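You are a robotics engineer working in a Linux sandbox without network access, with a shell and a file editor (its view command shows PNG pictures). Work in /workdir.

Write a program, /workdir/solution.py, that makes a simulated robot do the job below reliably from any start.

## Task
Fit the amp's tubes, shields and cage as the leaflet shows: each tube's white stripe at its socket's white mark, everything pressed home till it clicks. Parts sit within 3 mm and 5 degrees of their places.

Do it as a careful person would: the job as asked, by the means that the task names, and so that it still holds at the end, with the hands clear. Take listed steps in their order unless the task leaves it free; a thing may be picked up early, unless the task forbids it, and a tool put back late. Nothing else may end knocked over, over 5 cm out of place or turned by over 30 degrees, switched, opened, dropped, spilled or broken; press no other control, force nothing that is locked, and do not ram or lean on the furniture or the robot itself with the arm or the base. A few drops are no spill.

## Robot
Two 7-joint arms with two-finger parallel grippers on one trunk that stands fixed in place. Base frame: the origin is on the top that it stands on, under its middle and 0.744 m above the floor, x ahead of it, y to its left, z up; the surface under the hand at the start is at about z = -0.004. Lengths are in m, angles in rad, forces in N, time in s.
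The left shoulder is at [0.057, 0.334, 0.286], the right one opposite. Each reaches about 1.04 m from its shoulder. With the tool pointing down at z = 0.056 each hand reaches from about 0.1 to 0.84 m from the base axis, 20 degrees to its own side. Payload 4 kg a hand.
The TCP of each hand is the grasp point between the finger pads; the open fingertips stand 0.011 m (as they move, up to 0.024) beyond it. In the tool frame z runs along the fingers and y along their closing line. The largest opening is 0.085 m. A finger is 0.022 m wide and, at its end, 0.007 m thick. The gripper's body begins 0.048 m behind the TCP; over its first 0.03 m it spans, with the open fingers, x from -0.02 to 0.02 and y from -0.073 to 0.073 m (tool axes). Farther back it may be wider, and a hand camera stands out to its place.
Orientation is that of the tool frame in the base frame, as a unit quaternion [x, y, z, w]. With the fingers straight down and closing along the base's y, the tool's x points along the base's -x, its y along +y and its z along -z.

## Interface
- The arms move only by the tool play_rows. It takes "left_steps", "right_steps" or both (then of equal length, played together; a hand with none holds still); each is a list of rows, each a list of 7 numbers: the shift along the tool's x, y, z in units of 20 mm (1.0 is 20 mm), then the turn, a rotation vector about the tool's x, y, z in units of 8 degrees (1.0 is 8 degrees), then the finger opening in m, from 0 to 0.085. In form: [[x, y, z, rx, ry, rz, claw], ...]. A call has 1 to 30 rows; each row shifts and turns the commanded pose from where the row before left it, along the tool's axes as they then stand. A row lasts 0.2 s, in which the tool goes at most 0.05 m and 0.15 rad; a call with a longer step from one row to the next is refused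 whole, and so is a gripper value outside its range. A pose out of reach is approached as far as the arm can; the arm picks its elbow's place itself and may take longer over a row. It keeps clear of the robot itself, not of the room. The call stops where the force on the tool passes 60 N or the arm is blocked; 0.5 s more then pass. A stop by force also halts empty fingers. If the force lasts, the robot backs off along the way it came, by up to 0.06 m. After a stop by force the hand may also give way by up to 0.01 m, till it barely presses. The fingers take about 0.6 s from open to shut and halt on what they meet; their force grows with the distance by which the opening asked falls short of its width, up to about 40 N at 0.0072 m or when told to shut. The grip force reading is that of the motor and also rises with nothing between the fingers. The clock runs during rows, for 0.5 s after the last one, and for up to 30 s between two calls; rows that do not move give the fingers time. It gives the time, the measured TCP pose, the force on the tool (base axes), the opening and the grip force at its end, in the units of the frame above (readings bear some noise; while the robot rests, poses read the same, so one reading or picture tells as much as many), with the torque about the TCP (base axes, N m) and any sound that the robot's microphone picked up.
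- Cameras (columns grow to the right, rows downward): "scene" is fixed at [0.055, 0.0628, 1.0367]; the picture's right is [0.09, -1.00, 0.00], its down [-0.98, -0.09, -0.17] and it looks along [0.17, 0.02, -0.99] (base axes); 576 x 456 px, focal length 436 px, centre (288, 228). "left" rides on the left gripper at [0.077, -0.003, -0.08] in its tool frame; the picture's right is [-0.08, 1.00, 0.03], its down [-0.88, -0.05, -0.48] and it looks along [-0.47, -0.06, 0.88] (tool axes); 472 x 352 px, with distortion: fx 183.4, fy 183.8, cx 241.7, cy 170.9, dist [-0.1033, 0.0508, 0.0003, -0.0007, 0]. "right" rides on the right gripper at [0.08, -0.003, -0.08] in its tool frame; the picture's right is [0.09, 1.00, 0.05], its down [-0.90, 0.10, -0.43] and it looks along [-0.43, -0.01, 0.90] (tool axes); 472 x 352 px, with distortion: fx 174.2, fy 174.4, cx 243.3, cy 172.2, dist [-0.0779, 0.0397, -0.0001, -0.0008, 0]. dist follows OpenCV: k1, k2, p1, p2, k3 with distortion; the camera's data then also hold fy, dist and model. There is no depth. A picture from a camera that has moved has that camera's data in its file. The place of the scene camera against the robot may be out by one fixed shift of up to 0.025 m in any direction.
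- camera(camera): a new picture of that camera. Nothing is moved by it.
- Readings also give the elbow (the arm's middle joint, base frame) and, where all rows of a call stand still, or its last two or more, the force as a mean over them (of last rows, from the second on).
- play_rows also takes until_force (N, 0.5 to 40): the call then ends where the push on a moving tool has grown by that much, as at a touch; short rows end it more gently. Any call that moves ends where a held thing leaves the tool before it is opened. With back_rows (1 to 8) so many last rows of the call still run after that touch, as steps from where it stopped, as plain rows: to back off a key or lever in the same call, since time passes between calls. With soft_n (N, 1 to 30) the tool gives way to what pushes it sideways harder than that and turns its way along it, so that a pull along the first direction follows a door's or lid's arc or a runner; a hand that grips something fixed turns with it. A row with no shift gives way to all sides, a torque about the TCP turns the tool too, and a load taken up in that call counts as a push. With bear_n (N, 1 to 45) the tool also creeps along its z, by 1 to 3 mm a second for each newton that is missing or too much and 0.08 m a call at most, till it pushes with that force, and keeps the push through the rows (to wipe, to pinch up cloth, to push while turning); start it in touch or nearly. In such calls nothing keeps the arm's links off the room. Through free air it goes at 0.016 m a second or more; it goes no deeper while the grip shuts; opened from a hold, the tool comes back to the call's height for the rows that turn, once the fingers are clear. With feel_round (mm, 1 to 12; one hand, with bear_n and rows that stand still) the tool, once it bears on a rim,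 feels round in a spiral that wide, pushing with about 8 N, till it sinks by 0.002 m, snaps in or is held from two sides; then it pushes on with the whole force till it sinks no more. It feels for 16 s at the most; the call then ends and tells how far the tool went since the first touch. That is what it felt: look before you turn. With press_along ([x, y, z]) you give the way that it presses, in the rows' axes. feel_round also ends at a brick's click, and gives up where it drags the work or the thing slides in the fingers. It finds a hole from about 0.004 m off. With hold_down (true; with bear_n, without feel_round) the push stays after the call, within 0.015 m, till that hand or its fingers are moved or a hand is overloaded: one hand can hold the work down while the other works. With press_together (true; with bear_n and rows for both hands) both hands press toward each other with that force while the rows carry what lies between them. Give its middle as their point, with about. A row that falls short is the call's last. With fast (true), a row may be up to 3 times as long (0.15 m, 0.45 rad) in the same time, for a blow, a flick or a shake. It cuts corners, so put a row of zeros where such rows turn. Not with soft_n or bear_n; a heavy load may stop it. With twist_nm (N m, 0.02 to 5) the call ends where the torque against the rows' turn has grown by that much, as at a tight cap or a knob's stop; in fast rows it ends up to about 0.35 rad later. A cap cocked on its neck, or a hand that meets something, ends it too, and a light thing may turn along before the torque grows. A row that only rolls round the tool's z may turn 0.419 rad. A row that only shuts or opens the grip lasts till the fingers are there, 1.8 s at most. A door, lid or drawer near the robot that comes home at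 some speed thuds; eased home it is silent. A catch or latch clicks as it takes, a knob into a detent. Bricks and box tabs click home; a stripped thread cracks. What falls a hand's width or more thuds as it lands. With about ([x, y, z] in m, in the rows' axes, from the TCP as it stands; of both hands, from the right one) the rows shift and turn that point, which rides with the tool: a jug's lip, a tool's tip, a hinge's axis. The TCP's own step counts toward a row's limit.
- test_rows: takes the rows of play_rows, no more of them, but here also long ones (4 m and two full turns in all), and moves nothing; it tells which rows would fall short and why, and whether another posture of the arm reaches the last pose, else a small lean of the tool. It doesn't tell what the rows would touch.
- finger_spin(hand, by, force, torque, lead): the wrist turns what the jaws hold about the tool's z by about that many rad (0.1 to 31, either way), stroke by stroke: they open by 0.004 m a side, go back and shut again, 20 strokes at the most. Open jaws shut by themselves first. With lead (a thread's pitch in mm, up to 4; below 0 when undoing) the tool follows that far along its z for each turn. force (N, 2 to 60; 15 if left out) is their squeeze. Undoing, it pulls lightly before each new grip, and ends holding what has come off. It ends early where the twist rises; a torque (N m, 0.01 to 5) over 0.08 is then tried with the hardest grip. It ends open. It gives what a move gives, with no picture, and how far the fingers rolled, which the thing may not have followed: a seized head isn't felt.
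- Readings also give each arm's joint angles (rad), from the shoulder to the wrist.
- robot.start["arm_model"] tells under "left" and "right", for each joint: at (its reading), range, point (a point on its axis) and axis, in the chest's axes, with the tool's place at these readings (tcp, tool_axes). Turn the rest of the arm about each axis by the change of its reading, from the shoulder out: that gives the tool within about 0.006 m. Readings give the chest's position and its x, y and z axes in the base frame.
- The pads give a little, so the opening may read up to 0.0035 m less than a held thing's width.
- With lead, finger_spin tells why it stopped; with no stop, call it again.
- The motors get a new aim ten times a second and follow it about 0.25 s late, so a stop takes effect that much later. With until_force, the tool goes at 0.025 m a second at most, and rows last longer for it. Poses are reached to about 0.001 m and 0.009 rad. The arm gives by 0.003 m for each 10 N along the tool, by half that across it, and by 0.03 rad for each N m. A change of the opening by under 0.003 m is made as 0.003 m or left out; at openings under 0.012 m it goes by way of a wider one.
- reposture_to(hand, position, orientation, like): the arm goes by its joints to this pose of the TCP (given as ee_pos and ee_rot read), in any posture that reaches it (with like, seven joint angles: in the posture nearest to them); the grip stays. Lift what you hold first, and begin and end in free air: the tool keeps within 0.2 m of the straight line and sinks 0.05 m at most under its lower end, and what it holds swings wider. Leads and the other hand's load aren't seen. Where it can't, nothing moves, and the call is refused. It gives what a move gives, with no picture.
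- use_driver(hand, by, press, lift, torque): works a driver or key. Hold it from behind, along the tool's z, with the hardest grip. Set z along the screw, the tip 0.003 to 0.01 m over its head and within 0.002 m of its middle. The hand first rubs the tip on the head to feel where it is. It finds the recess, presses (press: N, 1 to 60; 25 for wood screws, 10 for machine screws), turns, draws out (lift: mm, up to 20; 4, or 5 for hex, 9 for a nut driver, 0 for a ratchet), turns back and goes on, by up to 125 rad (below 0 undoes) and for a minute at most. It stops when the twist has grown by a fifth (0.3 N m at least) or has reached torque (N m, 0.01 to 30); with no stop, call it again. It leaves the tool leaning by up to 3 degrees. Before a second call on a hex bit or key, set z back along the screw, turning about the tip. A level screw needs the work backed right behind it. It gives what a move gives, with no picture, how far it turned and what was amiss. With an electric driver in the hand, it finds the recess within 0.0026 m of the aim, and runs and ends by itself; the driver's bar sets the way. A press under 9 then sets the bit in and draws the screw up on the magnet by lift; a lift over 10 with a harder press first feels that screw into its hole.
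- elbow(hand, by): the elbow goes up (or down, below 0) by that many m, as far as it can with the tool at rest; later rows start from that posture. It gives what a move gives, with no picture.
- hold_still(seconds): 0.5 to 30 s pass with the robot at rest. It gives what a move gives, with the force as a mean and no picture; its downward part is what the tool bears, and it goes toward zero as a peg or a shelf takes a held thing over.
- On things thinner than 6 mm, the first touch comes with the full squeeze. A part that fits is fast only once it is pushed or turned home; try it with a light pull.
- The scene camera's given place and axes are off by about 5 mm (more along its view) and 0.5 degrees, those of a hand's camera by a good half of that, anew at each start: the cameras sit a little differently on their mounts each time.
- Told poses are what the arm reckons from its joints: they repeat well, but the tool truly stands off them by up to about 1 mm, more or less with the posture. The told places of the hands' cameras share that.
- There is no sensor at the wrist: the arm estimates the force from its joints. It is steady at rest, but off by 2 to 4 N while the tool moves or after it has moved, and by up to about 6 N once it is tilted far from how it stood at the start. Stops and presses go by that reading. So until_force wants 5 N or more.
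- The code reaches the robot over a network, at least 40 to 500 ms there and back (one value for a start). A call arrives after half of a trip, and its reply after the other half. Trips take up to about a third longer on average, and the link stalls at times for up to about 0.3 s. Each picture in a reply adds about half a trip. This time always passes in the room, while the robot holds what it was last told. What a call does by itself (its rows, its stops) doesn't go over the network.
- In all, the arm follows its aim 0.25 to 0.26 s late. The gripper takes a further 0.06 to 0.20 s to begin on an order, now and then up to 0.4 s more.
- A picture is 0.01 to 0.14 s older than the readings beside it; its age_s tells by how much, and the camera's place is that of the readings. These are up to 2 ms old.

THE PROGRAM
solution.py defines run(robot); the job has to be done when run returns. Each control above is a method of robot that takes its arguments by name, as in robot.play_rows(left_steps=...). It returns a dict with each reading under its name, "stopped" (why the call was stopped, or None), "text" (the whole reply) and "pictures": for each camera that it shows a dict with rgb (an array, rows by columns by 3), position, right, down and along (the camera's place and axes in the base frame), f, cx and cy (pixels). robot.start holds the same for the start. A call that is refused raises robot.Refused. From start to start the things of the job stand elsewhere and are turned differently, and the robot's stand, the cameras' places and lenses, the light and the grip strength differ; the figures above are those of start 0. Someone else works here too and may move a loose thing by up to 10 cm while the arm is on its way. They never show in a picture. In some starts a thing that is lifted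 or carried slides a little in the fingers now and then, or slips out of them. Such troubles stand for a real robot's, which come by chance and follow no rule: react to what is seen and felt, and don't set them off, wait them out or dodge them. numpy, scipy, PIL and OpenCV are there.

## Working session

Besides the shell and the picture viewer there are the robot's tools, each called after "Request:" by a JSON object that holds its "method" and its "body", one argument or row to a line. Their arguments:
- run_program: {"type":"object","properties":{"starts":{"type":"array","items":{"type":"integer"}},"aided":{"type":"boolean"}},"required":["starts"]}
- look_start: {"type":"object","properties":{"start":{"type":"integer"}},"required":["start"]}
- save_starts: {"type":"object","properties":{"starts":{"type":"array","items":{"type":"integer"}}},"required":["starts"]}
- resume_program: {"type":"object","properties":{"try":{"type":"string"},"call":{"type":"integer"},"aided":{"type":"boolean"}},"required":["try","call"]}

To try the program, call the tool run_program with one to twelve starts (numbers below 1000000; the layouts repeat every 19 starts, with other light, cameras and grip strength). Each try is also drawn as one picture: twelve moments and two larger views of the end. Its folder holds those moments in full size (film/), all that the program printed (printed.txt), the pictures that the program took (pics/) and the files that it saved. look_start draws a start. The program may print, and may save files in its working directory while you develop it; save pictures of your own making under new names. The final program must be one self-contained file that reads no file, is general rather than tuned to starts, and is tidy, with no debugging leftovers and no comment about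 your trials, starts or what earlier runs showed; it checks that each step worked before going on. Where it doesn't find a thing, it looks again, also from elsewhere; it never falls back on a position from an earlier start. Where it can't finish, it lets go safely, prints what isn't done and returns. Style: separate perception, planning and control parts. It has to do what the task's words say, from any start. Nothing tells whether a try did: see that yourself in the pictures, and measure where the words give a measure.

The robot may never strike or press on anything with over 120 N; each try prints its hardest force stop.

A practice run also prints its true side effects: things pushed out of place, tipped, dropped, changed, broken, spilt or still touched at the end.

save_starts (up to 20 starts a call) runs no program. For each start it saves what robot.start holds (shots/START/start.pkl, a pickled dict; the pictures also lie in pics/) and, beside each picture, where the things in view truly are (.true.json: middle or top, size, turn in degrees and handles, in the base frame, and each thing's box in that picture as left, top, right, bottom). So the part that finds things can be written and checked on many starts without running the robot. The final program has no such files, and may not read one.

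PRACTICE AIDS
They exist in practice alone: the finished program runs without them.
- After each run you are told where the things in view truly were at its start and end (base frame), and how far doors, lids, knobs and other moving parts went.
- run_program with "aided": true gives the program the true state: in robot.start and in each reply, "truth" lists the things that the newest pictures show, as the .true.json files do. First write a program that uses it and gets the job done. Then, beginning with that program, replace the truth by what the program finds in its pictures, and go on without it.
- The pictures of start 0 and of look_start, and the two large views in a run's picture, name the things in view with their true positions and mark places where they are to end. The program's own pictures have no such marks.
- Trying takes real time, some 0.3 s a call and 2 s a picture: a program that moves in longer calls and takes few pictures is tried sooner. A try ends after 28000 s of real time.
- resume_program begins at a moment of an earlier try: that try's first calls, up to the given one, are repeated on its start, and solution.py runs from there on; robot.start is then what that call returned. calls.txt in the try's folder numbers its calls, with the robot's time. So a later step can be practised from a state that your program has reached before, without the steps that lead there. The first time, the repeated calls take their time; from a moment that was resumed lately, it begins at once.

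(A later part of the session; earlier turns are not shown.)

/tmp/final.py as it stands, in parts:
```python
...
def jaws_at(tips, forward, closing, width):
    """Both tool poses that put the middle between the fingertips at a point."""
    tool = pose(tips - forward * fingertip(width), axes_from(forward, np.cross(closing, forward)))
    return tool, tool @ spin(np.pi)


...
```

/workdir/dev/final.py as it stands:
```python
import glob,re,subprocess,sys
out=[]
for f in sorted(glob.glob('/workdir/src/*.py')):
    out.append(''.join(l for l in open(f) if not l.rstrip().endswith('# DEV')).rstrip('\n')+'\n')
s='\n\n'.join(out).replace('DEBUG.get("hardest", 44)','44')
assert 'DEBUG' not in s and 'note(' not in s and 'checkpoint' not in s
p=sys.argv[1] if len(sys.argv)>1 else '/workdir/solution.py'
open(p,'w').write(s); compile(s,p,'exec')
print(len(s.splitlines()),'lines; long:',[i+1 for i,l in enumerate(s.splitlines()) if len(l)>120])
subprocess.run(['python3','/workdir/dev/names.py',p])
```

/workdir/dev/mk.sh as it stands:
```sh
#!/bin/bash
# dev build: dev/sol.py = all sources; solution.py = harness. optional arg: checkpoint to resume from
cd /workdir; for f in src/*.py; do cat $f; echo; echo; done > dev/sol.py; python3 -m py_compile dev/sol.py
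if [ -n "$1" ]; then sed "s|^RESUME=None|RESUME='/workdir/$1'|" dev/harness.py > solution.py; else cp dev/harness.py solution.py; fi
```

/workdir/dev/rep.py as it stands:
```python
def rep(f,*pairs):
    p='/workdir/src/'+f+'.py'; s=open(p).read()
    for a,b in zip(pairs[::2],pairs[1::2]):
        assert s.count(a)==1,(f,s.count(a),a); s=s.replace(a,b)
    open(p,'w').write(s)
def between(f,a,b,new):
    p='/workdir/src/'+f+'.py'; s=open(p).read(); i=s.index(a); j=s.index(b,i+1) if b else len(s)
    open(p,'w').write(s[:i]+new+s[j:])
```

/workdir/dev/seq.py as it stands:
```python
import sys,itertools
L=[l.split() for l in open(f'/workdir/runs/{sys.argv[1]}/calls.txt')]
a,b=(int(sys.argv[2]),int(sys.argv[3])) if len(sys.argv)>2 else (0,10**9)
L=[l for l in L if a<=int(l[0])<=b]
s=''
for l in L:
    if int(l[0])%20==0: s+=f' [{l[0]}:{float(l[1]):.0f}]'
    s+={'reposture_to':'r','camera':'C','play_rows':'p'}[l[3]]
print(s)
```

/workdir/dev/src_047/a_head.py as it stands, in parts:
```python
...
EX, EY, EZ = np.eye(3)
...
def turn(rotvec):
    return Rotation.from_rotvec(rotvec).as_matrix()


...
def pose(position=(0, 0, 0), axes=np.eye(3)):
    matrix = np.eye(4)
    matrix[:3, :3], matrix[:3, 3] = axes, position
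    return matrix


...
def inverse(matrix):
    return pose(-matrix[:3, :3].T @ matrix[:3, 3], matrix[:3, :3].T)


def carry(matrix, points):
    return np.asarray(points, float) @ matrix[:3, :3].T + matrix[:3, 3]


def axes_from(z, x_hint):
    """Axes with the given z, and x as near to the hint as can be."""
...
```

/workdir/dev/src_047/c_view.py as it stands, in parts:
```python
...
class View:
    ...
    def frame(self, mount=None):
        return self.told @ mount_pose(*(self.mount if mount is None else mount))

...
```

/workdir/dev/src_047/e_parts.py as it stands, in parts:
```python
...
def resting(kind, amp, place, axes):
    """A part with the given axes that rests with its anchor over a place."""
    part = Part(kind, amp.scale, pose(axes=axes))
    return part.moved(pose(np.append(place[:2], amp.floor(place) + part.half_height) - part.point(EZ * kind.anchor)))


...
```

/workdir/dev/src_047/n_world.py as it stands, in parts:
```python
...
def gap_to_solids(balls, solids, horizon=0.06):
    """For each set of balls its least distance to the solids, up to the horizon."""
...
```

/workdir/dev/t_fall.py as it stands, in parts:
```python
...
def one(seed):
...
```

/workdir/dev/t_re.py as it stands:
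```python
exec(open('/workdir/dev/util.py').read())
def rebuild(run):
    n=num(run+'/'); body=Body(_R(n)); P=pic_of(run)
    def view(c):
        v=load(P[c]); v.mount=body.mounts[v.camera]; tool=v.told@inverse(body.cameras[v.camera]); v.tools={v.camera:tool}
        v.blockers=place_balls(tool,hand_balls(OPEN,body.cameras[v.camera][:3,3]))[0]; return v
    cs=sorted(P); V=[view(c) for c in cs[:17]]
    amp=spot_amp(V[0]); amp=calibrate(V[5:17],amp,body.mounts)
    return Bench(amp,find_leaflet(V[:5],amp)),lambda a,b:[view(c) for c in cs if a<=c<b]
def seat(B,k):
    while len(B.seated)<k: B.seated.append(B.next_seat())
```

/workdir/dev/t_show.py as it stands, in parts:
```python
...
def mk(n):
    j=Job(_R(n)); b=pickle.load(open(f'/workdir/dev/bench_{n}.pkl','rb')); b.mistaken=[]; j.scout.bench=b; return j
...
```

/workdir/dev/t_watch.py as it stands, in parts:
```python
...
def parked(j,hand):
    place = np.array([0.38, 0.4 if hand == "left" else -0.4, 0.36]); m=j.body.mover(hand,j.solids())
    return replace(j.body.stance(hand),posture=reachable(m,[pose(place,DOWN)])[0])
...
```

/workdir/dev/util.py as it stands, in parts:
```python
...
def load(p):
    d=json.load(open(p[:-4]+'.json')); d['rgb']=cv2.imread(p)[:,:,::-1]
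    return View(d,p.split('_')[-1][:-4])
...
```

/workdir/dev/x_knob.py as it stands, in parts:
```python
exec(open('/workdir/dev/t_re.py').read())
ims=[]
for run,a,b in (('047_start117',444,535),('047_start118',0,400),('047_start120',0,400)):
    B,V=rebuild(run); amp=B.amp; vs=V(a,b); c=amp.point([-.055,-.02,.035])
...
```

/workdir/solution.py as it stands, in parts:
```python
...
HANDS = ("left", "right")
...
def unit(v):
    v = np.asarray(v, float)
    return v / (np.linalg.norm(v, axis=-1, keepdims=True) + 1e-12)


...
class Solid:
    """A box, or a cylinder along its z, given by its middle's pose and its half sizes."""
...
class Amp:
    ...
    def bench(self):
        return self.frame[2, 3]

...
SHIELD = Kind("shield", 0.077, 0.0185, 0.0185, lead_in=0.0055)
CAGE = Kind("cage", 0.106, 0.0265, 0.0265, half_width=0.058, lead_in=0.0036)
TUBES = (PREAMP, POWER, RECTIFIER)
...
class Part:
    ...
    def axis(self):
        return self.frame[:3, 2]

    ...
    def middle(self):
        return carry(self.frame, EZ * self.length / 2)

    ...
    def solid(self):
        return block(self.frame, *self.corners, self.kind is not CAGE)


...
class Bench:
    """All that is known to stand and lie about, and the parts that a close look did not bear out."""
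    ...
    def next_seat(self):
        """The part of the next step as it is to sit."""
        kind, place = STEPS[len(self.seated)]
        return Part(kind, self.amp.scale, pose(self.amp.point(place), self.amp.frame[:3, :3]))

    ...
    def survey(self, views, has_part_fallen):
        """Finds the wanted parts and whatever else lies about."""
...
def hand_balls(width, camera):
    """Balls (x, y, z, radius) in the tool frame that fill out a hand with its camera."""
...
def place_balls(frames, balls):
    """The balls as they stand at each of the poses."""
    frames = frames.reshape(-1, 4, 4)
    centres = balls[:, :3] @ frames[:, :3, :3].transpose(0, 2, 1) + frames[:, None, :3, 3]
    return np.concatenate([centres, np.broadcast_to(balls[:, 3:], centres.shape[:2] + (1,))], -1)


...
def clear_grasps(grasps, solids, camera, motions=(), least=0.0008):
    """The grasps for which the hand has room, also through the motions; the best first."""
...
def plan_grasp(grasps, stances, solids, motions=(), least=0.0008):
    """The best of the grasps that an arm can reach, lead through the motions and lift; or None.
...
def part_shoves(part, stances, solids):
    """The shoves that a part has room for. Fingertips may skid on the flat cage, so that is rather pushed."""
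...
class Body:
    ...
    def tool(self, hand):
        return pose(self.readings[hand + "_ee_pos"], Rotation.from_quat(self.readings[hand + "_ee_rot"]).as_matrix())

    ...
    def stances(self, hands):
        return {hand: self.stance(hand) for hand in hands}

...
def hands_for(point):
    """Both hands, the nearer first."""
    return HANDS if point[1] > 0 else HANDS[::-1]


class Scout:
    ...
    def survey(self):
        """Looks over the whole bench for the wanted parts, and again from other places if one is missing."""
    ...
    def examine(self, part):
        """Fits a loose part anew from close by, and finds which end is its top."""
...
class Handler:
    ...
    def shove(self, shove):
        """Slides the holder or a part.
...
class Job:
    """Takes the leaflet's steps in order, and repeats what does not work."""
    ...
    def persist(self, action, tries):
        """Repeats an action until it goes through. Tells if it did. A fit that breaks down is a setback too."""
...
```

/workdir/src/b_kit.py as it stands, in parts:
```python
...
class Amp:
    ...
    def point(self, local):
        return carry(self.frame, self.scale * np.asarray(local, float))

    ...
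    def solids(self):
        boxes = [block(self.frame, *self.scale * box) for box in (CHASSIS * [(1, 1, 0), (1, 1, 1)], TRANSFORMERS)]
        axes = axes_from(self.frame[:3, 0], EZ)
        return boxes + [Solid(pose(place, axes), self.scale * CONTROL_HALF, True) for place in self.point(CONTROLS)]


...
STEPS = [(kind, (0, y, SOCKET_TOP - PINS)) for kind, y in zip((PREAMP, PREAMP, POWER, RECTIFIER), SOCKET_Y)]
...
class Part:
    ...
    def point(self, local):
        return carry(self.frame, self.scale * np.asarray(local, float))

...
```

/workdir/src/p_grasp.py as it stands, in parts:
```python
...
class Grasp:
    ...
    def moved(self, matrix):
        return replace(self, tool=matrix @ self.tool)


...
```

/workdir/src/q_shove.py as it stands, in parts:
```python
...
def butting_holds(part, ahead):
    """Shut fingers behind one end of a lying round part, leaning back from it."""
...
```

```bash
cd /workdir; cat > dev/t_fall4.py <<'E'
src=open('/workdir/dev/t_fall.py').read()
exec(src.split('def scene')[0])
def scene(seed):
    R=np.random.default_rng(seed); n=int(seed%19); j=mk(n); B=j.scout.bench; amp=B.amp
    k=int(R.choice([0,1,2,3,4,5]))
    for kind,pl in STEPS[:k]:
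        B.seated.append(Part(kind,amp.scale,pose(amp.point(pl),amp.frame[:3,:3])))
        c=[p for p in B.loose if p.kind is kind]
        if c: B.loose.remove(c[0])
    kind=STEPS[k][0]; c=[p for p in B.loose if p.kind is kind]
    if c: B.loose.remove(c[0])
    ghost=R.random()<.5; sol=B.solids(); sol=sol[:2]+sol[5:] if ghost else sol
    gap=lambda p:gap_to_solids(np.column_stack([p.point(np.outer(np.linspace(.01,kind.length-.01,12),EZ)),np.full(12,p.radius-.0005)])[None],sol)[0]
    while True:
        side=R.choice([0,0,0,0,1,-1]); sg=R.choice([1,-1])
        if side==0: pl=amp.point([-.09,R.uniform(-.15,.15),0]); d=amp.frame[:3,0]
        else: pl=amp.point([R.uniform(-.05,.12),side*.175,0]); d=-side*amp.frame[:3,1]
        p=resting(kind,amp,pl,axes_from(turn(EZ*R.normal(0,.02))@np.cross(EZ,d)*sg,EZ))
        if gap(p)>0: break
    for s in range(80):
        q=p.moved(pose(d*.0005))
        if gap(q)<0: break
        p=q
    B.loose.append(p); return j,p,f"{side} g{int(ghost)} {np.round(1000*carry(inverse(amp.frame),p.middle)[:2]/amp.scale)}"
exec('def one(seed)'+src.split('def one(seed)')[1])
E
time python3 dev/t_fall4.py 0 120 > /tmp/f4.txt; grep -c . /tmp/f4.txt; grep -E "FAIL|push|noshove" /tmp/f4.txt; echo; grep -vE "FAIL|push|noshove" /tmp/f4.txt | head -20
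```

```text
120
9 pow -1 g1 [  60. -166.] [ 0.38 -0.17] none [press:r 3.8 15,-1,0] none [push:l 1.5 40,-4,0] 1.1r 12s
24 pow 0 g1 [-65. -20.] [ 0.27 -0.01] none [push:l 3.2 -5,140,0] none [press:l 1.4 1,30,0] 0.4l 122s
42 pre -1 g1 [  93. -164.] [ 0.4 -0.2] none noshove FAIL 0s
119 pow -1 g0 [  -3. -165.] [ 0.32 -0.16] none [push:r 0.7 -100,3,0] 0.7r 2s

0 shi 0 g1 [ -68. -145.] [ 0.3  -0.12] 1.4l 1s
1 pow 0 g0 [-90. 157.] [0.26 0.08] 1.9l 1s
2 shi 0 g1 [ -69. -122.] [ 0.28 -0.03] none [press:r 1.7 -13,-27,0] 0.6r 1s
3 shi 0 g1 [-69.  25.] [ 0.28 -0.02] none [press:r 2.2 -49,10,0] 0.7r 1s
4 shi -1 g0 [ -36. -168.] [ 0.27 -0.19] none [press:r 2.2 -15,2,0] 1.2l 2s
5 shi 1 g0 [ -1. 169.] [0.34 0.18] none [press:l 1.4 -19,46,0] 0.7l 32s
6 pow 0 g1 [-66. -60.] [ 0.26 -0.1 ] none [press:l 2.7 -27,-13,30] 0.8r 1s
7 shi 0 g0 [-82. -82.] [ 0.23 -0.1 ] 5.2l [press:r 1.4 -28,-10,0] 0.8r 2s
8 shi 0 g0 [-70.  87.] [0.29 0.12] none [press:r 2.2 -49,-7,0] 0.3l 1s
10 shi -1 g1 [ -25. -168.] [ 0.27 -0.17] none [press:r 2.2 -30,-1,0] 1.2l 1s
11 pre -1 g1 [  69. -165.] [ 0.41 -0.16] none [press:l 3.2 -108,-53,0] 0.3r 2s
12 rec 0 g0 [-76. -70.] [ 0.25 -0.03] none [press:r 0.8 -15,-2,-30] 1.5r 2s
13 shi -1 g0 [  -6. -169.] [ 0.31 -0.08] none [press:r 2.0 -31,-39,0] 0.7r 1s
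14 pre 1 g1 [109. 164.] [0.44 0.11] none [press:l 1.7 -3,50,0] 0.3l 1s
15 shi 1 g0 [-42. 168.] [0.27 0.19] 3.3r [press:l 1.9 -15,-1,0] 1.2r 38s
16 rec 0 g1 [-67. -71.] [0.28 0.03] none [press:l 2.6 -47,18,0] 0.3l 1s
17 shi -1 g1 [  13. -169.] [ 0.32 -0.18] none [press:r 1.9 31,-39,0] 1.1r 1s
18 shi 0 g0 [ -71. -125.] [ 0.26 -0.12] none [press:l 2.2 -50,-4,0] 0.3r 1s
19 rec 0 g0 [ -67. -106.] [ 0.31 -0.09] none [press:r 2.4 -46,-20,0] 0.7r 1s
20 shi 0 g1 [-69.   7.] [ 0.26 -0.08] none [press:r 3.1 -50,5,0] 0.4r 1s
real	8m2.153s
user	15m45.300s
sys	0m3.479s
```

```bash
cd /workdir; cat > /tmp/s.py <<'E'
src=open('/workdir/dev/t_re.py').read().replace("return Bench(amp","globals()['BODY']=body\n    return Bench(amp")
exec(src)
B,V=rebuild('047_start117')
pickle.dump(dict(mounts=BODY.mounts,amp=(B.amp.frame,B.amp.scale),leaflet=(B.leaflet.frame,B.leaflet.half)),open('/workdir/dev/x117_state.pkl','wb')); print(BODY.mounts)
E
python3 /tmp/s.py; sed -n 535,542p runs/047_start117/calls.txt
cat > dev/extra_k.py <<'E'
import types
_init=sol.Job.__init__
def init(j,spy):
    _init(j,types.SimpleNamespace(start=pickle.load(open('/workdir/shots/117/start.pkl','rb')))); b=j.body; b.robot=spy
    b.readings.update(spy.start); b.aims={h:b.tool(h) for h in sol.HANDS}
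    D=pickle.load(open('/workdir/dev/x117_state.pkl','rb')); b.mounts.update(D['mounts'])
    B=j.scout.bench=sol.Bench(sol.Amp(*D['amp']),sol.Solid(*D['leaflet'])); B.seated.append(B.next_seat()); j.steps.pop(0)
sol.Job.__init__=init
def work(j):
    R=np.random.default_rng(1); H=j.handler; b=j.body; sc=j.scout
    print('fitted',j.persist(j.fit_next,5),j.persist(j.verify,2))
    def once(kind):
        if not sc.is_surveyed: sc.survey()
        part=min((p for p in sc.bench.loose if p.kind is kind and p.is_lying),key=lambda p:abs(p.middle[1]))
        was=part.middle; sc.examine(part); print(kind.name,'off',1000*(part.middle-was))
        st=b.stances(sol.hands_for(part.middle)); solids=sc.solids(part,0); S=[s for s in sol.part_shoves(part,st,solids) if s.means=='push' and 5<s.cost<6.5]
        for i in R.permutation(len(S))[:40]:
            s=S[i]; s.grasp=sol.plan_grasp([s.holds[k] for k in R.permutation(len(s.holds))[:10]],st,solids,s.motions)
            if s.grasp:
                was=part.middle; H.shove(s); print(' pushed',1000*(part.middle-was),np.sign((part.middle-was)@part.axis),s.grasp.cost); return
    for k in (sol.SHIELD,)*3+(sol.POWER,)*4: j.persist(lambda:once(k),2)
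sol.Job.work=work
E
dev/mk.sh; sed -i -e '/^#EXTRA/r dev/extra_k.py' solution.py
```

```text
{'left': array([ 0.0003,  0.0005,  0.0012,  0.0003,  0.0011, -0.0036]), 'right': array([ 0.0011, -0.0018, -0.0008,  0.0008,  0.0018,  0.0003]), 'scene': array([0., 0., 0., 0., 0., 0.])}
535 1378.3 s camera
536 1383.6 s play_rows
537 1385.2 s reposture_to
538 1387.9 s reposture_to
539 1389.1 s play_rows
540 1395.5 s reposture_to
541 1395.8 s camera
542 1397.7 s reposture_to
```

Request:
{"method": "resume_program", "body": {
  "try": "047_start117",
  "call": 455,
  "aided": true
}}

```text
start 117: the program ran to its end; ended at 1880 s after 257 calls; force stops 0; side effects: none; picture: runs/049_start117/film.png
truly, at the start (base frame, m): preamp tube middle [0.177, 0.126, 0.01], turned -79.0 degrees; preamp tube middle [0.413, 0.25, 0.01], turned -84.0 degrees; power tube middle [0.373, 0.273, 0.012], turned -38.0 degrees; rectifier tube middle [0.324, 0.177, 0.058], turned -28.0 degrees; tube shield middle [0.144, -0.128, 0.015], turned 147.0 degrees; tube shield middle [0.215, -0.327, 0.015], turned -125.0 degrees; tube cage middle [0.402, -0.381, 0.023], turned 18.0 degrees; amp chassis middle [0.379, -0.069, 0.064], turned -101.0 degrees; leaflet middle [0.611, -0.088, 0.121], turned -98.0 degrees; tube holder middle [0.356, 0.176, 0.007], turned -92.0 degrees; gold volume knob middle [0.276, 0.285, 0.003], turned -40.0 degrees; gold volume knob middle [0.397, 0.328, 0.003], turned -87.0 degrees
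truly, at the end (base frame, m): preamp tube middle [0.359, -0.015, 0.102], turned -100.0 degrees; preamp tube middle [0.371, 0.052, 0.102], turned -101.0 degrees; power tube middle [0.373, 0.273, 0.012], turned -39.0 degrees; rectifier tube middle [0.324, 0.177, 0.058], turned -28.0 degrees; tube shield middle [0.144, -0.128, 0.015], turned 147.0 degrees; tube shield middle [0.215, -0.327, 0.015], turned -125.0 degrees; tube cage middle [0.402, -0.381, 0.023], turned 18.0 degrees; gold volume knob middle [0.397, 0.328, 0.003], turned -87.0 degrees; tube holder middle [0.356, 0.176, 0.007], turned -91.0 degrees; black tone knob middle [0.341, 0.364, 0.003], turned -143.0 degrees; gold volume knob middle [0.276, 0.285, 0.003], turned -40.0 degrees; soapbar pickup middle [0.413, 0.407, 0.009], turned -1.0 degrees; black tone knob middle [0.513, 0.337, 0.003], turned -105.0 degrees; soapbar pickup middle [0.276, 0.436, 0.009], turned -61.0 degrees; soapbar pickup middle [0.504, 0.429, 0.009], turned -10.0 degrees; amp chassis middle [0.379, -0.069, 0.064], turned -101.0 degrees
fitted True True
shield off [ 2.5842 -1.39    0.6188]
shield off [ 0.1029 -0.1326  0.2429]
shield off [-0.4714  0.4185 -1.028 ]
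power tube off [-0.2448  0.0587  0.8645]
power tube off [ 0.2642 -0.1685  0.0143]
power tube off [ 0.1037 -0.0888  0.1272]
power tube off [ 0.0298  0.0843 -0.3026]
```

```bash
cd /workdir; cp dev/final_047.py solution.py; ls runs | tail -5; grep -E "shove|touch|setback|grasp|reach|shut|pressed|verify" runs/049_start117/log.txt | cut -c1-260; grep -n "butting\|lengthwise" src/*; cat > dev/x117e.py <<'E'
exec(open('/workdir/dev/t_pick.py').read().split('def one(n)')[0])
j=mk(117); sc=j.scout; B=sc.bench; P={h:parked(j,h) for h in HANDS}
for p in B.loose+B.seated: p.kind=[k for k in TUBES+(SHIELD,CAGE) if k.name==p.kind.name][0]
for part in B.loose:
    if part.kind is CAGE or not part.is_lying: continue
    st={h:P[h] for h in hands_for(part.middle)}; solids=sc.solids(part,0)
    for sg in (1,-1):
        ahead=sg*unit(part.axis*[1,1,0]); H=list(butting_holds(part,ahead)); c=clear_grasps(H,solids,P['left'].camera)
        g=plan_grasp(H,st,solids); balls=hand_balls(0,P['left'].camera[:3,3]); T=np.array([h.tool for h in H])
        print(part.kind.name,part.middle,sg,len(H),len(c),g and g.cost,'floor',1000*np.percentile(gap_to_solids(place_balls(T,balls),solids[:1]),[0,50,100]),'part',1000*np.percentile(gap_to_solids(place_balls(T,balls),[part.solid()]),[0,50,100]))
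    print([round(s.cost,1) for s in part_shoves(part,st,solids) if s.means=='push'][::5])
E
python3 dev/x117e.py
```

```text
047_start126
047_start131
047_start132
047_start133
049_start117
4 c78 t1346 cpu40 r115 grasp preamp tube cost=None
6 c84 t1362 cpu40 r123 touch  amiss=False height=-0.00441 force=[ 0.7 -1.9  5. ]
7 c86 t1367 cpu40 r127 shove  what=preamp tube means=press plan=[-0.042   0.0272] turn=0 stopped=None force=[ 2.1 -0.7  4.4] went=[-0.0424  0.0265 -0.0001]
9 c101 t1410 cpu45 r151 grasp preamp tube cost=0.3348
11 c108 t1429 cpu45 r159 reach  hand=right stopped=None short=0.000172 force=[-0.4  0.7  0.5]
12 c109 t1431 cpu45 r159 shut  hand=right width=0.0311 expected=0.03073 force=[-0.3  1.   0.7]
15 c126 t1487 cpu63 r217 reach  hand=left stopped=None short=0.0006433 force=[-2.   2.7 -0.9]
16 c127 t1488 cpu63 r219 shut  hand=left width=0.0292 expected=0.02857 force=[-1.4  1.8 -0.3]
42 c178 t1601 cpu69 r322 pressed  pushes=[ 2.  4.  8. 12. 16. 21. 24.] click=True force=[-1.6  2.5 24. ] over=0.004441
44 c192 t1634 cpu70 r338 verify preamp tube score=0.205 shift=[-0.0013  0.0013  0.    ] stripe=0.2597 followed=(0.3278 0.0005209) TRUTH [([0.359, -0.015, 0.102], -100.0, 0), ([0.371, 0.052, 0.102], -101.0, 0), ([0.379, -0.069, 0.064], -101.0, 0)]
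src/q_shove.py:51:def butting_holds(part, ahead):
src/q_shove.py:94:def lengthwise_ways(ahead):
src/q_shove.py:136:        options += [("push", list(butting_holds(part, ahead)), lengthwise_ways(ahead), 3.5) for ahead in sides[::2]]
preamp tube [ 0.28 -0.06  0.01] 1 84 1 4.525968490582499 floor [5.38 6.66 7.41] part [4.44 6.67 7.78]
preamp tube [ 0.28 -0.06  0.01] -1 84 20 0.7401624671097426 floor [5.38 6.66 7.41] part [5.25 6.88 7.64]
[np.float64(4.7), np.float64(5.1), np.float64(5.9), np.float64(6.7), np.float64(7.1)]
power tube [0.37 0.27 0.01] 1 84 25 1.55715937240173 floor [5.55 6.83 7.58] part [4.93 6.74 7.72]
power tube [0.37 0.27 0.01] -1 84 30 0.918924767436612 floor [5.55 6.83 7.58] part [4.93 6.74 7.72]
[np.float64(4.7)]
shield [ 0.22 -0.33  0.01] 1 84 70 0.8556805475316982 floor [5.55 6.83 7.58] part [4.56 6.33 7.72]
shield [ 0.22 -0.33  0.01] -1 84 11 1.0867935140181726 floor [5.55 6.83 7.58] part [4.56 6.33 7.72]
[np.float64(4.7), np.float64(5.1), np.float64(5.5), np.float64(4.7), np.float64(5.1), np.float64(5.5), np.float64(5.9), np.float64(6.3)]
shield [ 0.15 -0.13  0.01] 1 84 28 1.5056451545755345 floor [5.55 6.83 7.58] part [4.56 6.33 7.72]
shield [ 0.15 -0.13  0.01] -1 84 17 5.126352608279709 floor [5.55 6.83 7.58] part [4.56 6.33 7.72]
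[np.float64(4.7), np.float64(4.7), np.float64(5.1), np.float64(5.5), np.float64(5.9)]
```

```bash
cd /workdir; python3 - <<'E'
s=open('/workdir/dev/extra_k.py').read().split('def work')[0]
s+='''def work(j):
    R=np.random.default_rng(1); H=j.handler; b=j.body; sc=j.scout
    def once(kind,push=True):
        if not sc.is_surveyed: sc.survey()
        part=max((p for p in sc.bench.loose if p.kind is kind and p.is_lying),key=lambda p:abs(p.middle[1]))
        was,ax=part.middle,part.axis.copy(); sc.examine(part); print(kind.name,'off',np.round(1000*(part.middle-was)),round(np.degrees(np.cross(ax,part.axis)[2])))
        if not push: return
        st=b.stances(sol.hands_for(part.middle)); solids=sc.solids(part,0); S=[s for s in sol.part_shoves(part,st,solids) if s.means=='push' and 5<s.cost<6.5]
        for i in R.permutation(len(S))[:40]:
            s=S[i]; s.grasp=sol.plan_grasp(s.holds,st,solids,s.motions)
            if s.grasp:
                was=part.middle; H.shove(s); print(' pushed',np.round(1000*(part.middle-was)),np.sign((part.middle-was)@part.axis),round(s.grasp.cost,1)); return
    for k in (sol.PREAMP,sol.SHIELD):
        for push in (1,1,1,0): j.persist(lambda:once(k,push),2)
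sol.Job.work=work
'''
open('/workdir/dev/extra_k2.py','w').write(s)
E
dev/mk.sh; sed -i -e '/^#EXTRA/r dev/extra_k2.py' solution.py
```

```text
(no output)
```

Request:
{"method": "resume_program", "body": {
  "try": "047_start117",
  "call": 455,
  "aided": true
}}

```text
start 117: the program ran to its end; ended at 1708 s after 167 calls; force stops 0; side effects: none; picture: runs/050_start117/film.png
truly, at the start (base frame, m): preamp tube middle [0.177, 0.126, 0.01], turned -79.0 degrees; preamp tube middle [0.413, 0.25, 0.01], turned -84.0 degrees; power tube middle [0.373, 0.273, 0.012], turned -38.0 degrees; rectifier tube middle [0.324, 0.177, 0.058], turned -28.0 degrees; tube shield middle [0.144, -0.128, 0.015], turned 147.0 degrees; tube shield middle [0.215, -0.327, 0.015], turned -125.0 degrees; tube cage middle [0.402, -0.381, 0.023], turned 18.0 degrees; amp chassis middle [0.379, -0.069, 0.064], turned -101.0 degrees; leaflet middle [0.611, -0.088, 0.121], turned -98.0 degrees; tube holder middle [0.356, 0.176, 0.007], turned -92.0 degrees; gold volume knob middle [0.276, 0.285, 0.003], turned -40.0 degrees; gold volume knob middle [0.397, 0.328, 0.003], turned -87.0 degrees
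truly, at the end (base frame, m): preamp tube middle [0.274, -0.045, 0.01], turned -170.0 degrees; preamp tube middle [0.371, 0.052, 0.102], turned -101.0 degrees; power tube middle [0.373, 0.273, 0.012], turned -39.0 degrees; rectifier tube middle [0.324, 0.177, 0.058], turned -28.0 degrees; tube shield middle [0.144, -0.128, 0.015], turned 147.0 degrees; tube shield middle [0.232, -0.292, 0.014], turned 148.0 degrees; tube cage middle [0.402, -0.381, 0.023], turned 18.0 degrees; amp chassis middle [0.379, -0.069, 0.064], turned -101.0 degrees; soapbar pickup middle [0.413, 0.407, 0.009], turned -1.0 degrees; black tone knob middle [0.341, 0.364, 0.003], turned -143.0 degrees; gold volume knob middle [0.397, 0.328, 0.003], turned -87.0 degrees; soapbar pickup middle [0.276, 0.436, 0.009], turned -61.0 degrees; soapbar pickup middle [0.504, 0.429, 0.009], turned -10.0 degrees; black tone knob middle [0.513, 0.337, 0.003], turned -105.0 degrees; gold volume knob middle [0.276, 0.285, 0.003], turned -40.0 degrees; leaflet middle [0.611, -0.088, 0.121], turned -98.0 degrees
preamp tube off [0. 0. 0.] -1
preamp tube off [ 1. -0.  0.] -1
preamp tube off [-0. -0.  0.] -1
preamp tube off [-0.  0.  0.] -1
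shield off [ 1.  2. -1.] -1
 pushed [21. 34.  0.] -1.0 0.9
shield off [-5. -1.  0.] 3
shield off [-0.  0. -0.] 0
shield off [0. 0. 0.] 0
```

```bash
cd /workdir; cp dev/final_047.py solution.py; d=$(ls -d runs/* | tail -1); grep -E "shove|touch|setback|event" $d/log.txt | cut -c1-220
```

```text
13 c130 t1564 cpu51 r290 touch  amiss=None height=-0.0002342 force=[ 0.4 -1.7 -0.1]
14 c132 t1568 cpu51 r294 shove  what=shield means=push plan=[0.0218 0.0336] turn=0 stopped=None force=[ 0.6 -1.8 -1. ] went=[ 0.0213  0.0342 -0.0005]
```

```bash
cd /workdir; time python3 dev/t_pick.py 0 1 2 3 4 5 6 7 8 9 10 11 12 13 14 15 16 17 18; cat runs/047_start118/printed.txt | uniq -c; python3 dev/seq.py 047_start118 820 1150
```

```text
0  pre 2.9l [H:l 0.4 -18,3,0 1s] pre 0.2l cag NONE [push:r 0.2 -6,19,-8 2s] cag 1.2l
1  shi 2.2l
2  cag 1.6r
3 
4  pre NONE [H:l 0.4 -17,-6,10 1s] pre 1.1r pow 3.4l [press:l 0.1 13,8,60 3s] pow 0.8l
5  rec 3.6l [H:l 0.3 3,18,0 2s] rec 0.3l cag NONE [push:r 0.3 -54,-26,0 2s] cag 0.6r
6  pre 2.4l
7 
8  pre 1.6l
9  pre NONE [press:l 0.8 -27,-14,0 1s] pre 1.0r pre NONE [press:l 0.5 44,-23,0 1s] pre 0.7l rec 3.6l [press:l 0.1 -50,-2,0 1s] rec 0.9l
10  pre 1.8r pre NONE [press:l 1.3 33,37,0 8s] pre 0.4l rec NONE [H:l 0.6 0,0,20 2s] rec 1.6r shi 2.4l
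11  pre NONE [H:l 1.0 -13,12,-20 3s] pre 0.4l rec NONE [press:l 1.3 -80,-1,0 10s] rec 0.9l
12  pre 1.5r pre NONE [H:r 1.0 -2,-18,0 2s] pre 0.7l shi 1.9l cag NONE [push:r 0.4 -58,-13,24 2s] cag 0.7r
13  pre 1.6l rec NONE [H:l 1.0 18,1,0 2s] rec 0.2l
14 
15  pre 2.2l pow 4.1l [H:r 1.5 0,0,20 1s] pow 0.3l
16  pre 2.4l cag NONE [push:r 0.3 -77,16,32 1s] cag 0.2r
17  pre 4.1l [press:l 0.2 22,45,0 2s] pre 0.4l pow 2.5l rec 3.4l [H:l 0.2 0,0,-20 1s] rec 0.6l shi 2.2l
18  pre NONE [H:l 0.9 0,0,20 19s] pre NONE [press:l 1.3 15,-0,-60 14s] pre 0.4l
      1 Setback: the right hand was stopped as it turned: stopped in row 5 (right hand): the held thing left the tool; the commanded pose is now the measured one.
      1 The shield has slipped out of the right hand.
      1 Setback: the left arm was stopped: stopped (left hand): the held thing left the tool; the commanded pose is now the measured one.
      1 The shield has slipped out of the left hand.
      1 Setback: no shield is in sight.
      1 Setback: the shield is not where it was expected.
      2 Setback: no shield is in sight.
      1 Setback: there is no room to grasp the shield.
      1 Setback: no shield is in sight.
      1 Setback: the shield is not where it was expected.
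      2 Setback: no shield is in sight.
      1 Setback: the shield is not where it was expected.
      8 Setback: no shield is in sight.
      1 Setback: the shield is not where it was expected.
      1 Setback: no shield is in sight.
      1 Setback: the shield is not where it was expected.
      1 Setback: no shield is in sight.
      1 Setback: there is no room to grasp the shield.
      1 Setback: no shield is in sight.
      1 Not fitted: shield, cage
 [820:1900]CrCrrCrCrrCrrCrCrCrr [840:1934]rrCrCrrCrCrrCrrCrCrC [860:1972]rrCrrCrCrCrrCrCrCrCr [880:2033]CrrrCrrrCrrrCprCpppp [900:2093]pppprCrrCrrrCrrCrrpr [920:2155]rrCpppppprrCrCCrCCpp [940:2194]ppppprprrrrrrCpCpCpC [960:2232]pCrCpCrrrrrCrCCppCpp [980:2280]pppppppppprprprCrCrC [1000:2327]rpprCrCrrCrrCrCrCrCr [1020:2364]rCrrCrCrCrrCrCrrCrrC [1040:2394]rCrrrCrrCrrCrCrCrrCr [1060:2437]rCrrCrrrCrrrCrCrrCrr [1080:2466]CrrrCrrCrCrCrrCrCrrr [1100:2497]CrrCrrCrrCrCrCrrCrCr [1120:2531]CrCrpprCrrCrrCrrCrCr [1140:2591]CrCrrCrrCrC
real	1m15.900s
user	1m57.058s
sys	0m0.842s
```

```bash
cd /workdir; (timeout 560 python3 dev/t_fall.py 0 260 > /tmp/f1.txt); grep -c . /tmp/f1.txt; grep -E "FAIL|noshove" /tmp/f1.txt; grep push /tmp/f1.txt | grep -v " cag "
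```

```text
260
```

```bash
cd /workdir; python3 dev/seq.py 047_start118 1150 1420; python3 dev/final.py dev/final_051.py; diff dev/final_047.py dev/final_051.py
```

```text
CrCrrrrCrC [1160:2629]rCrrCrCrCrCrCrCrrCrr [1180:2687]rrCrCrrCrCrrCrrCrCrC [1200:2717]rrrrCrCrrCrCrrCrrCrC [1220:2762]rCrrCrrCrCrCrrCrCrCr [1240:2794]CprprCrrCrCrCrCrCrCr [1260:2848]rCrrCrCrCrrrCrrrCrrC [1280:2886]rrrCrrCrrCrrCrrCrCrC [1300:2940]rrCrCrrCrCrrCrCrrCrC [1320:2973]rrCrrCrCrCrrCrCrrrCr [1340:3003]rCrrrCrrCrCrrCrrCrCr [1360:3031]CprprCrCrrCrrCrrrCrC [1380:3090]rCrCrrCrrCrCrCrrrCrC [1400:3121]rrCrrCrCrrCrrCrrCrCr [1420:3167]C
undefined {}
unused {}
long []
3149 lines; long: []
156c156,157
< CONTROLS = np.array([(-0.066, -0.135, 0.018), (-0.05, 0.05, 0.052)])
---
> CONTROLS = np.array([(-0.05, 0.005, 0.0385), (-0.05, -0.05, 0.0385), (-0.04, -0.11, 0.0385)])
> CONTROL_HALF = np.array([0.011, 0.011, 0.016])
199,200c200,202
<         boxes = CHASSIS * [(1, 1, 0), (1, 1, 1)], TRANSFORMERS, CONTROLS
<         return [block(self.frame, *self.scale * box) for box in boxes]
---
>         boxes = [block(self.frame, *self.scale * box) for box in (CHASSIS * [(1, 1, 0), (1, 1, 1)], TRANSFORMERS)]
>         axes = axes_from(self.frame[:3, 0], EZ)
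>         return boxes + [Solid(pose(place, axes), self.scale * CONTROL_HALF, True) for place in self.point(CONTROLS)]
1324c1326,1329
<     """The same for a part that may have swung round between the pads by any angle."""
---
>     """The same for a part that may have swung round between the pads by any angle.
> 
>     One rim of a tube may be taken for another. Views from all round tell by its base's colour where it has slid to.
>     """
1327a1333,1335
>     def merit(tube):
>         return tube.score + 0.15 * likeness(tube, views)
> 
1328a1337,1341
>     guesses = [part.moved(pose(EZ * out) @ expm(pivot(PADS, EY * angle)))
>                for angle in angles_to(360, 12) for out in (0, 0.008)]
>     if part.kind.is_tube and len(views) > 5:
>         slid = max((fit_held(part.moved(pose(0.008 * step * part.axis)), fresh()) for step in range(-5, 6)), key=merit)
>         part, near = (slid, slid) if merit(slid) > max(merit(near), 0.31) + 0.05 else (part, near)
1330,1331d1342
<         guesses = [part.moved(pose(EZ * out) @ expm(pivot(PADS, EY * angle)))
<                    for angle in angles_to(360, 12) for out in (0, 0.008)]
1863a1875,1879
> def is_shallow(part):
>     """Whether the pads barely reach over the top of a part, which is given in the tool frame."""
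>     return fingertip(2 * part.radius) - carry(part.frame, EZ * part.length)[2] < 0.6 * TOP_GRIP
> 
> 
2163a2180,2190
> def butting_holds(part, ahead):
>     """Shut fingers behind one end of a lying round part, leaning back from it."""
>     behind = part.middle - (part.length / 2 + 0.013) * ahead - part.half_height * EZ
>     for aside, roll, pitch in grid((0, 0.005, -0.005), 0.22 * np.arange(-3, 4), (0.3, 0.6)):
>         across = turn(ahead * roll) @ -EZ
>         forward, closing = turn(np.cross(across, ahead) * pitch) @ across, turn(np.cross(across, ahead) * pitch) @ ahead
>         tips = behind + aside * np.cross(EZ, ahead) + (0.006 + 0.011 * abs(np.sin(roll)) + 0.005 * pitch) * EZ
>         for tool in jaws_at(tips, forward, closing, 0):
>             yield Grasp(tool, 0, 0, 100 * abs(aside) + abs(roll) + pitch)
> 
> 
2195a2223,2228
> def lengthwise_ways(ahead):
>     """Ways in stages that keep close to one direction."""
>     lengths, slants = grid(np.arange(0.02, 0.2, 0.02), (0, 0.03, -0.03, 0.07, -0.07)).T[..., None, None]
>     return lengths * STAGES[:, None] * (ahead + slants * np.cross(EZ, ahead))
> 
> 
2220c2253,2256
<     """The shoves that a part has room for. Fingertips may skid on the flat cage, so that is rather pushed."""
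---
>     """The shoves that a part has room for.
> 
>     Fingertips may skid on the flat cage, so that is rather pushed; a round part may roll away from a push.
>     """
2222a2259
>     sides = heading(np.arctan2(part.axis[1], part.axis[0]) + angles_to(360, 90))
2224d2260
<         sides = heading(np.arctan2(part.axis[1], part.axis[0]) + angles_to(360, 90))
2228a2265
>         options += [("push", list(butting_holds(part, ahead)), lengthwise_ways(ahead), 3.5) for ahead in sides[::2]]
2842c2879
<         """Measures how the part is held. Tells if it can be trusted to keep its turn between the pads."""
---
>         """Measures how the part is held. Tells if it can be trusted to keep its pose between the pads."""
2854c2891
<         return abs(may_roll) < SAFE_ROLL
---
>         return not kind.is_tube or abs(may_roll) < SAFE_ROLL and not is_shallow(found)
```

View /workdir/runs/047_start118/film.png

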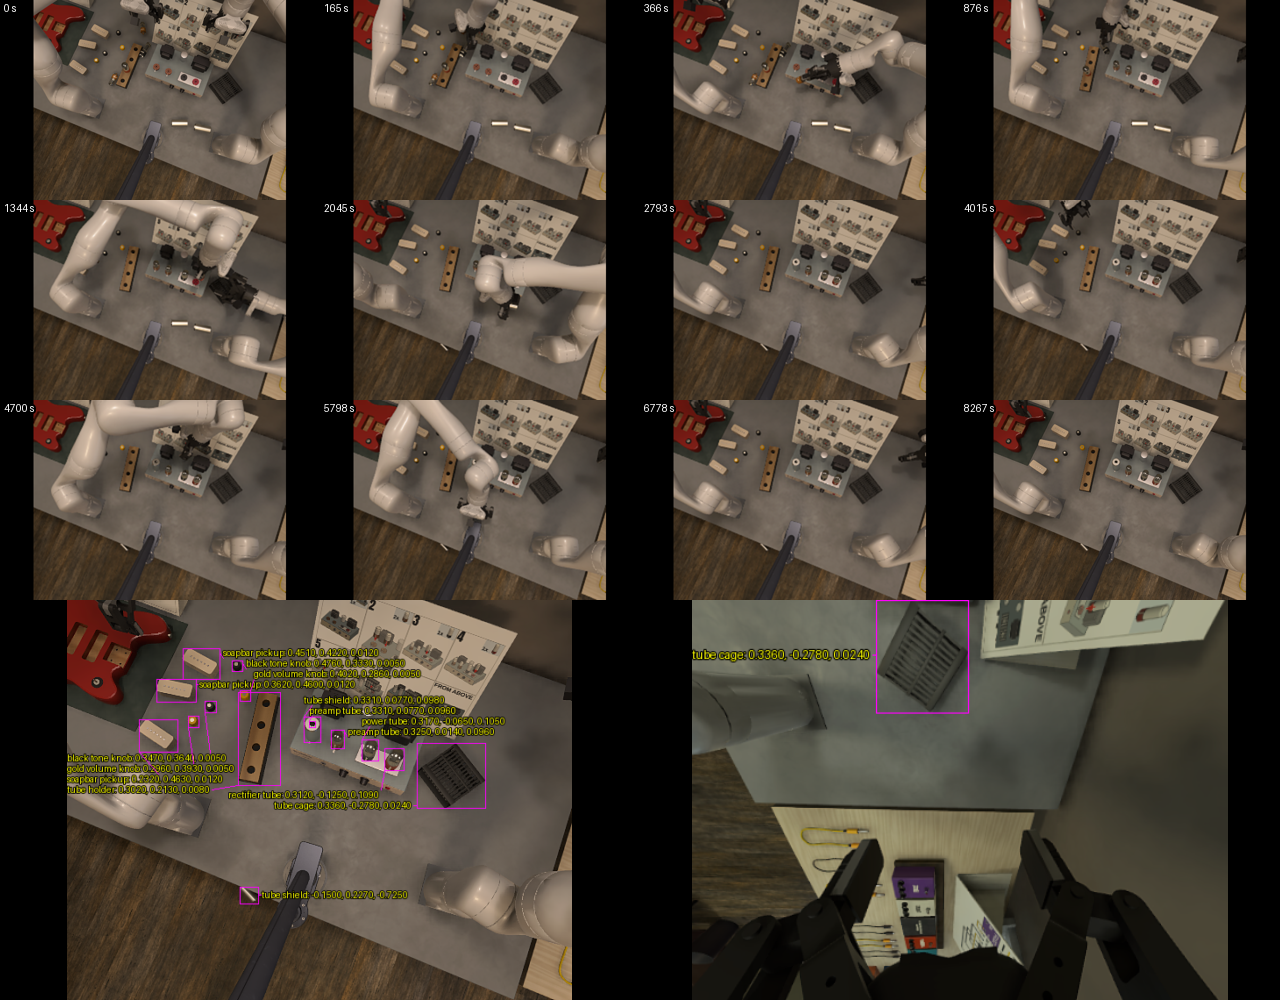

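```bash
cd /workdir; cat > /tmp/e.py <<'E'
exec(open('/workdir/dev/rep.py').read())
rep('q_shove','''        forward, closing = turn(np.cross(across, ahead) * pitch) @ across, turn(np.cross(across, ahead) * pitch) @ ahead
''','''        lean = turn(np.cross(across, ahead) * pitch)
''','''jaws_at(tips, forward, closing, 0):''','''jaws_at(tips, lean @ across, lean @ ahead, 0):''')
E
python3 /tmp/e.py; python3 dev/x117e.py | head -3; python3 dev/final.py; cp solution.py dev/final_051.py; python3 -c "import solution"; grep -nE "DEV|DEBUG|note\(|open\(|pickle" solution.py
```

```text
preamp tube [ 0.28 -0.06  0.01] 1 84 1 4.525968490582499 floor [5.38 6.66 7.41] part [4.44 6.67 7.78]
preamp tube [ 0.28 -0.06  0.01] -1 84 20 0.7401624671097426 floor [5.38 6.66 7.41] part [5.25 6.88 7.64]
[np.float64(4.7), np.float64(5.1), np.float64(5.9), np.float64(6.7), np.float64(7.1)]
undefined {}
unused {}
long []
3149 lines; long: []
```

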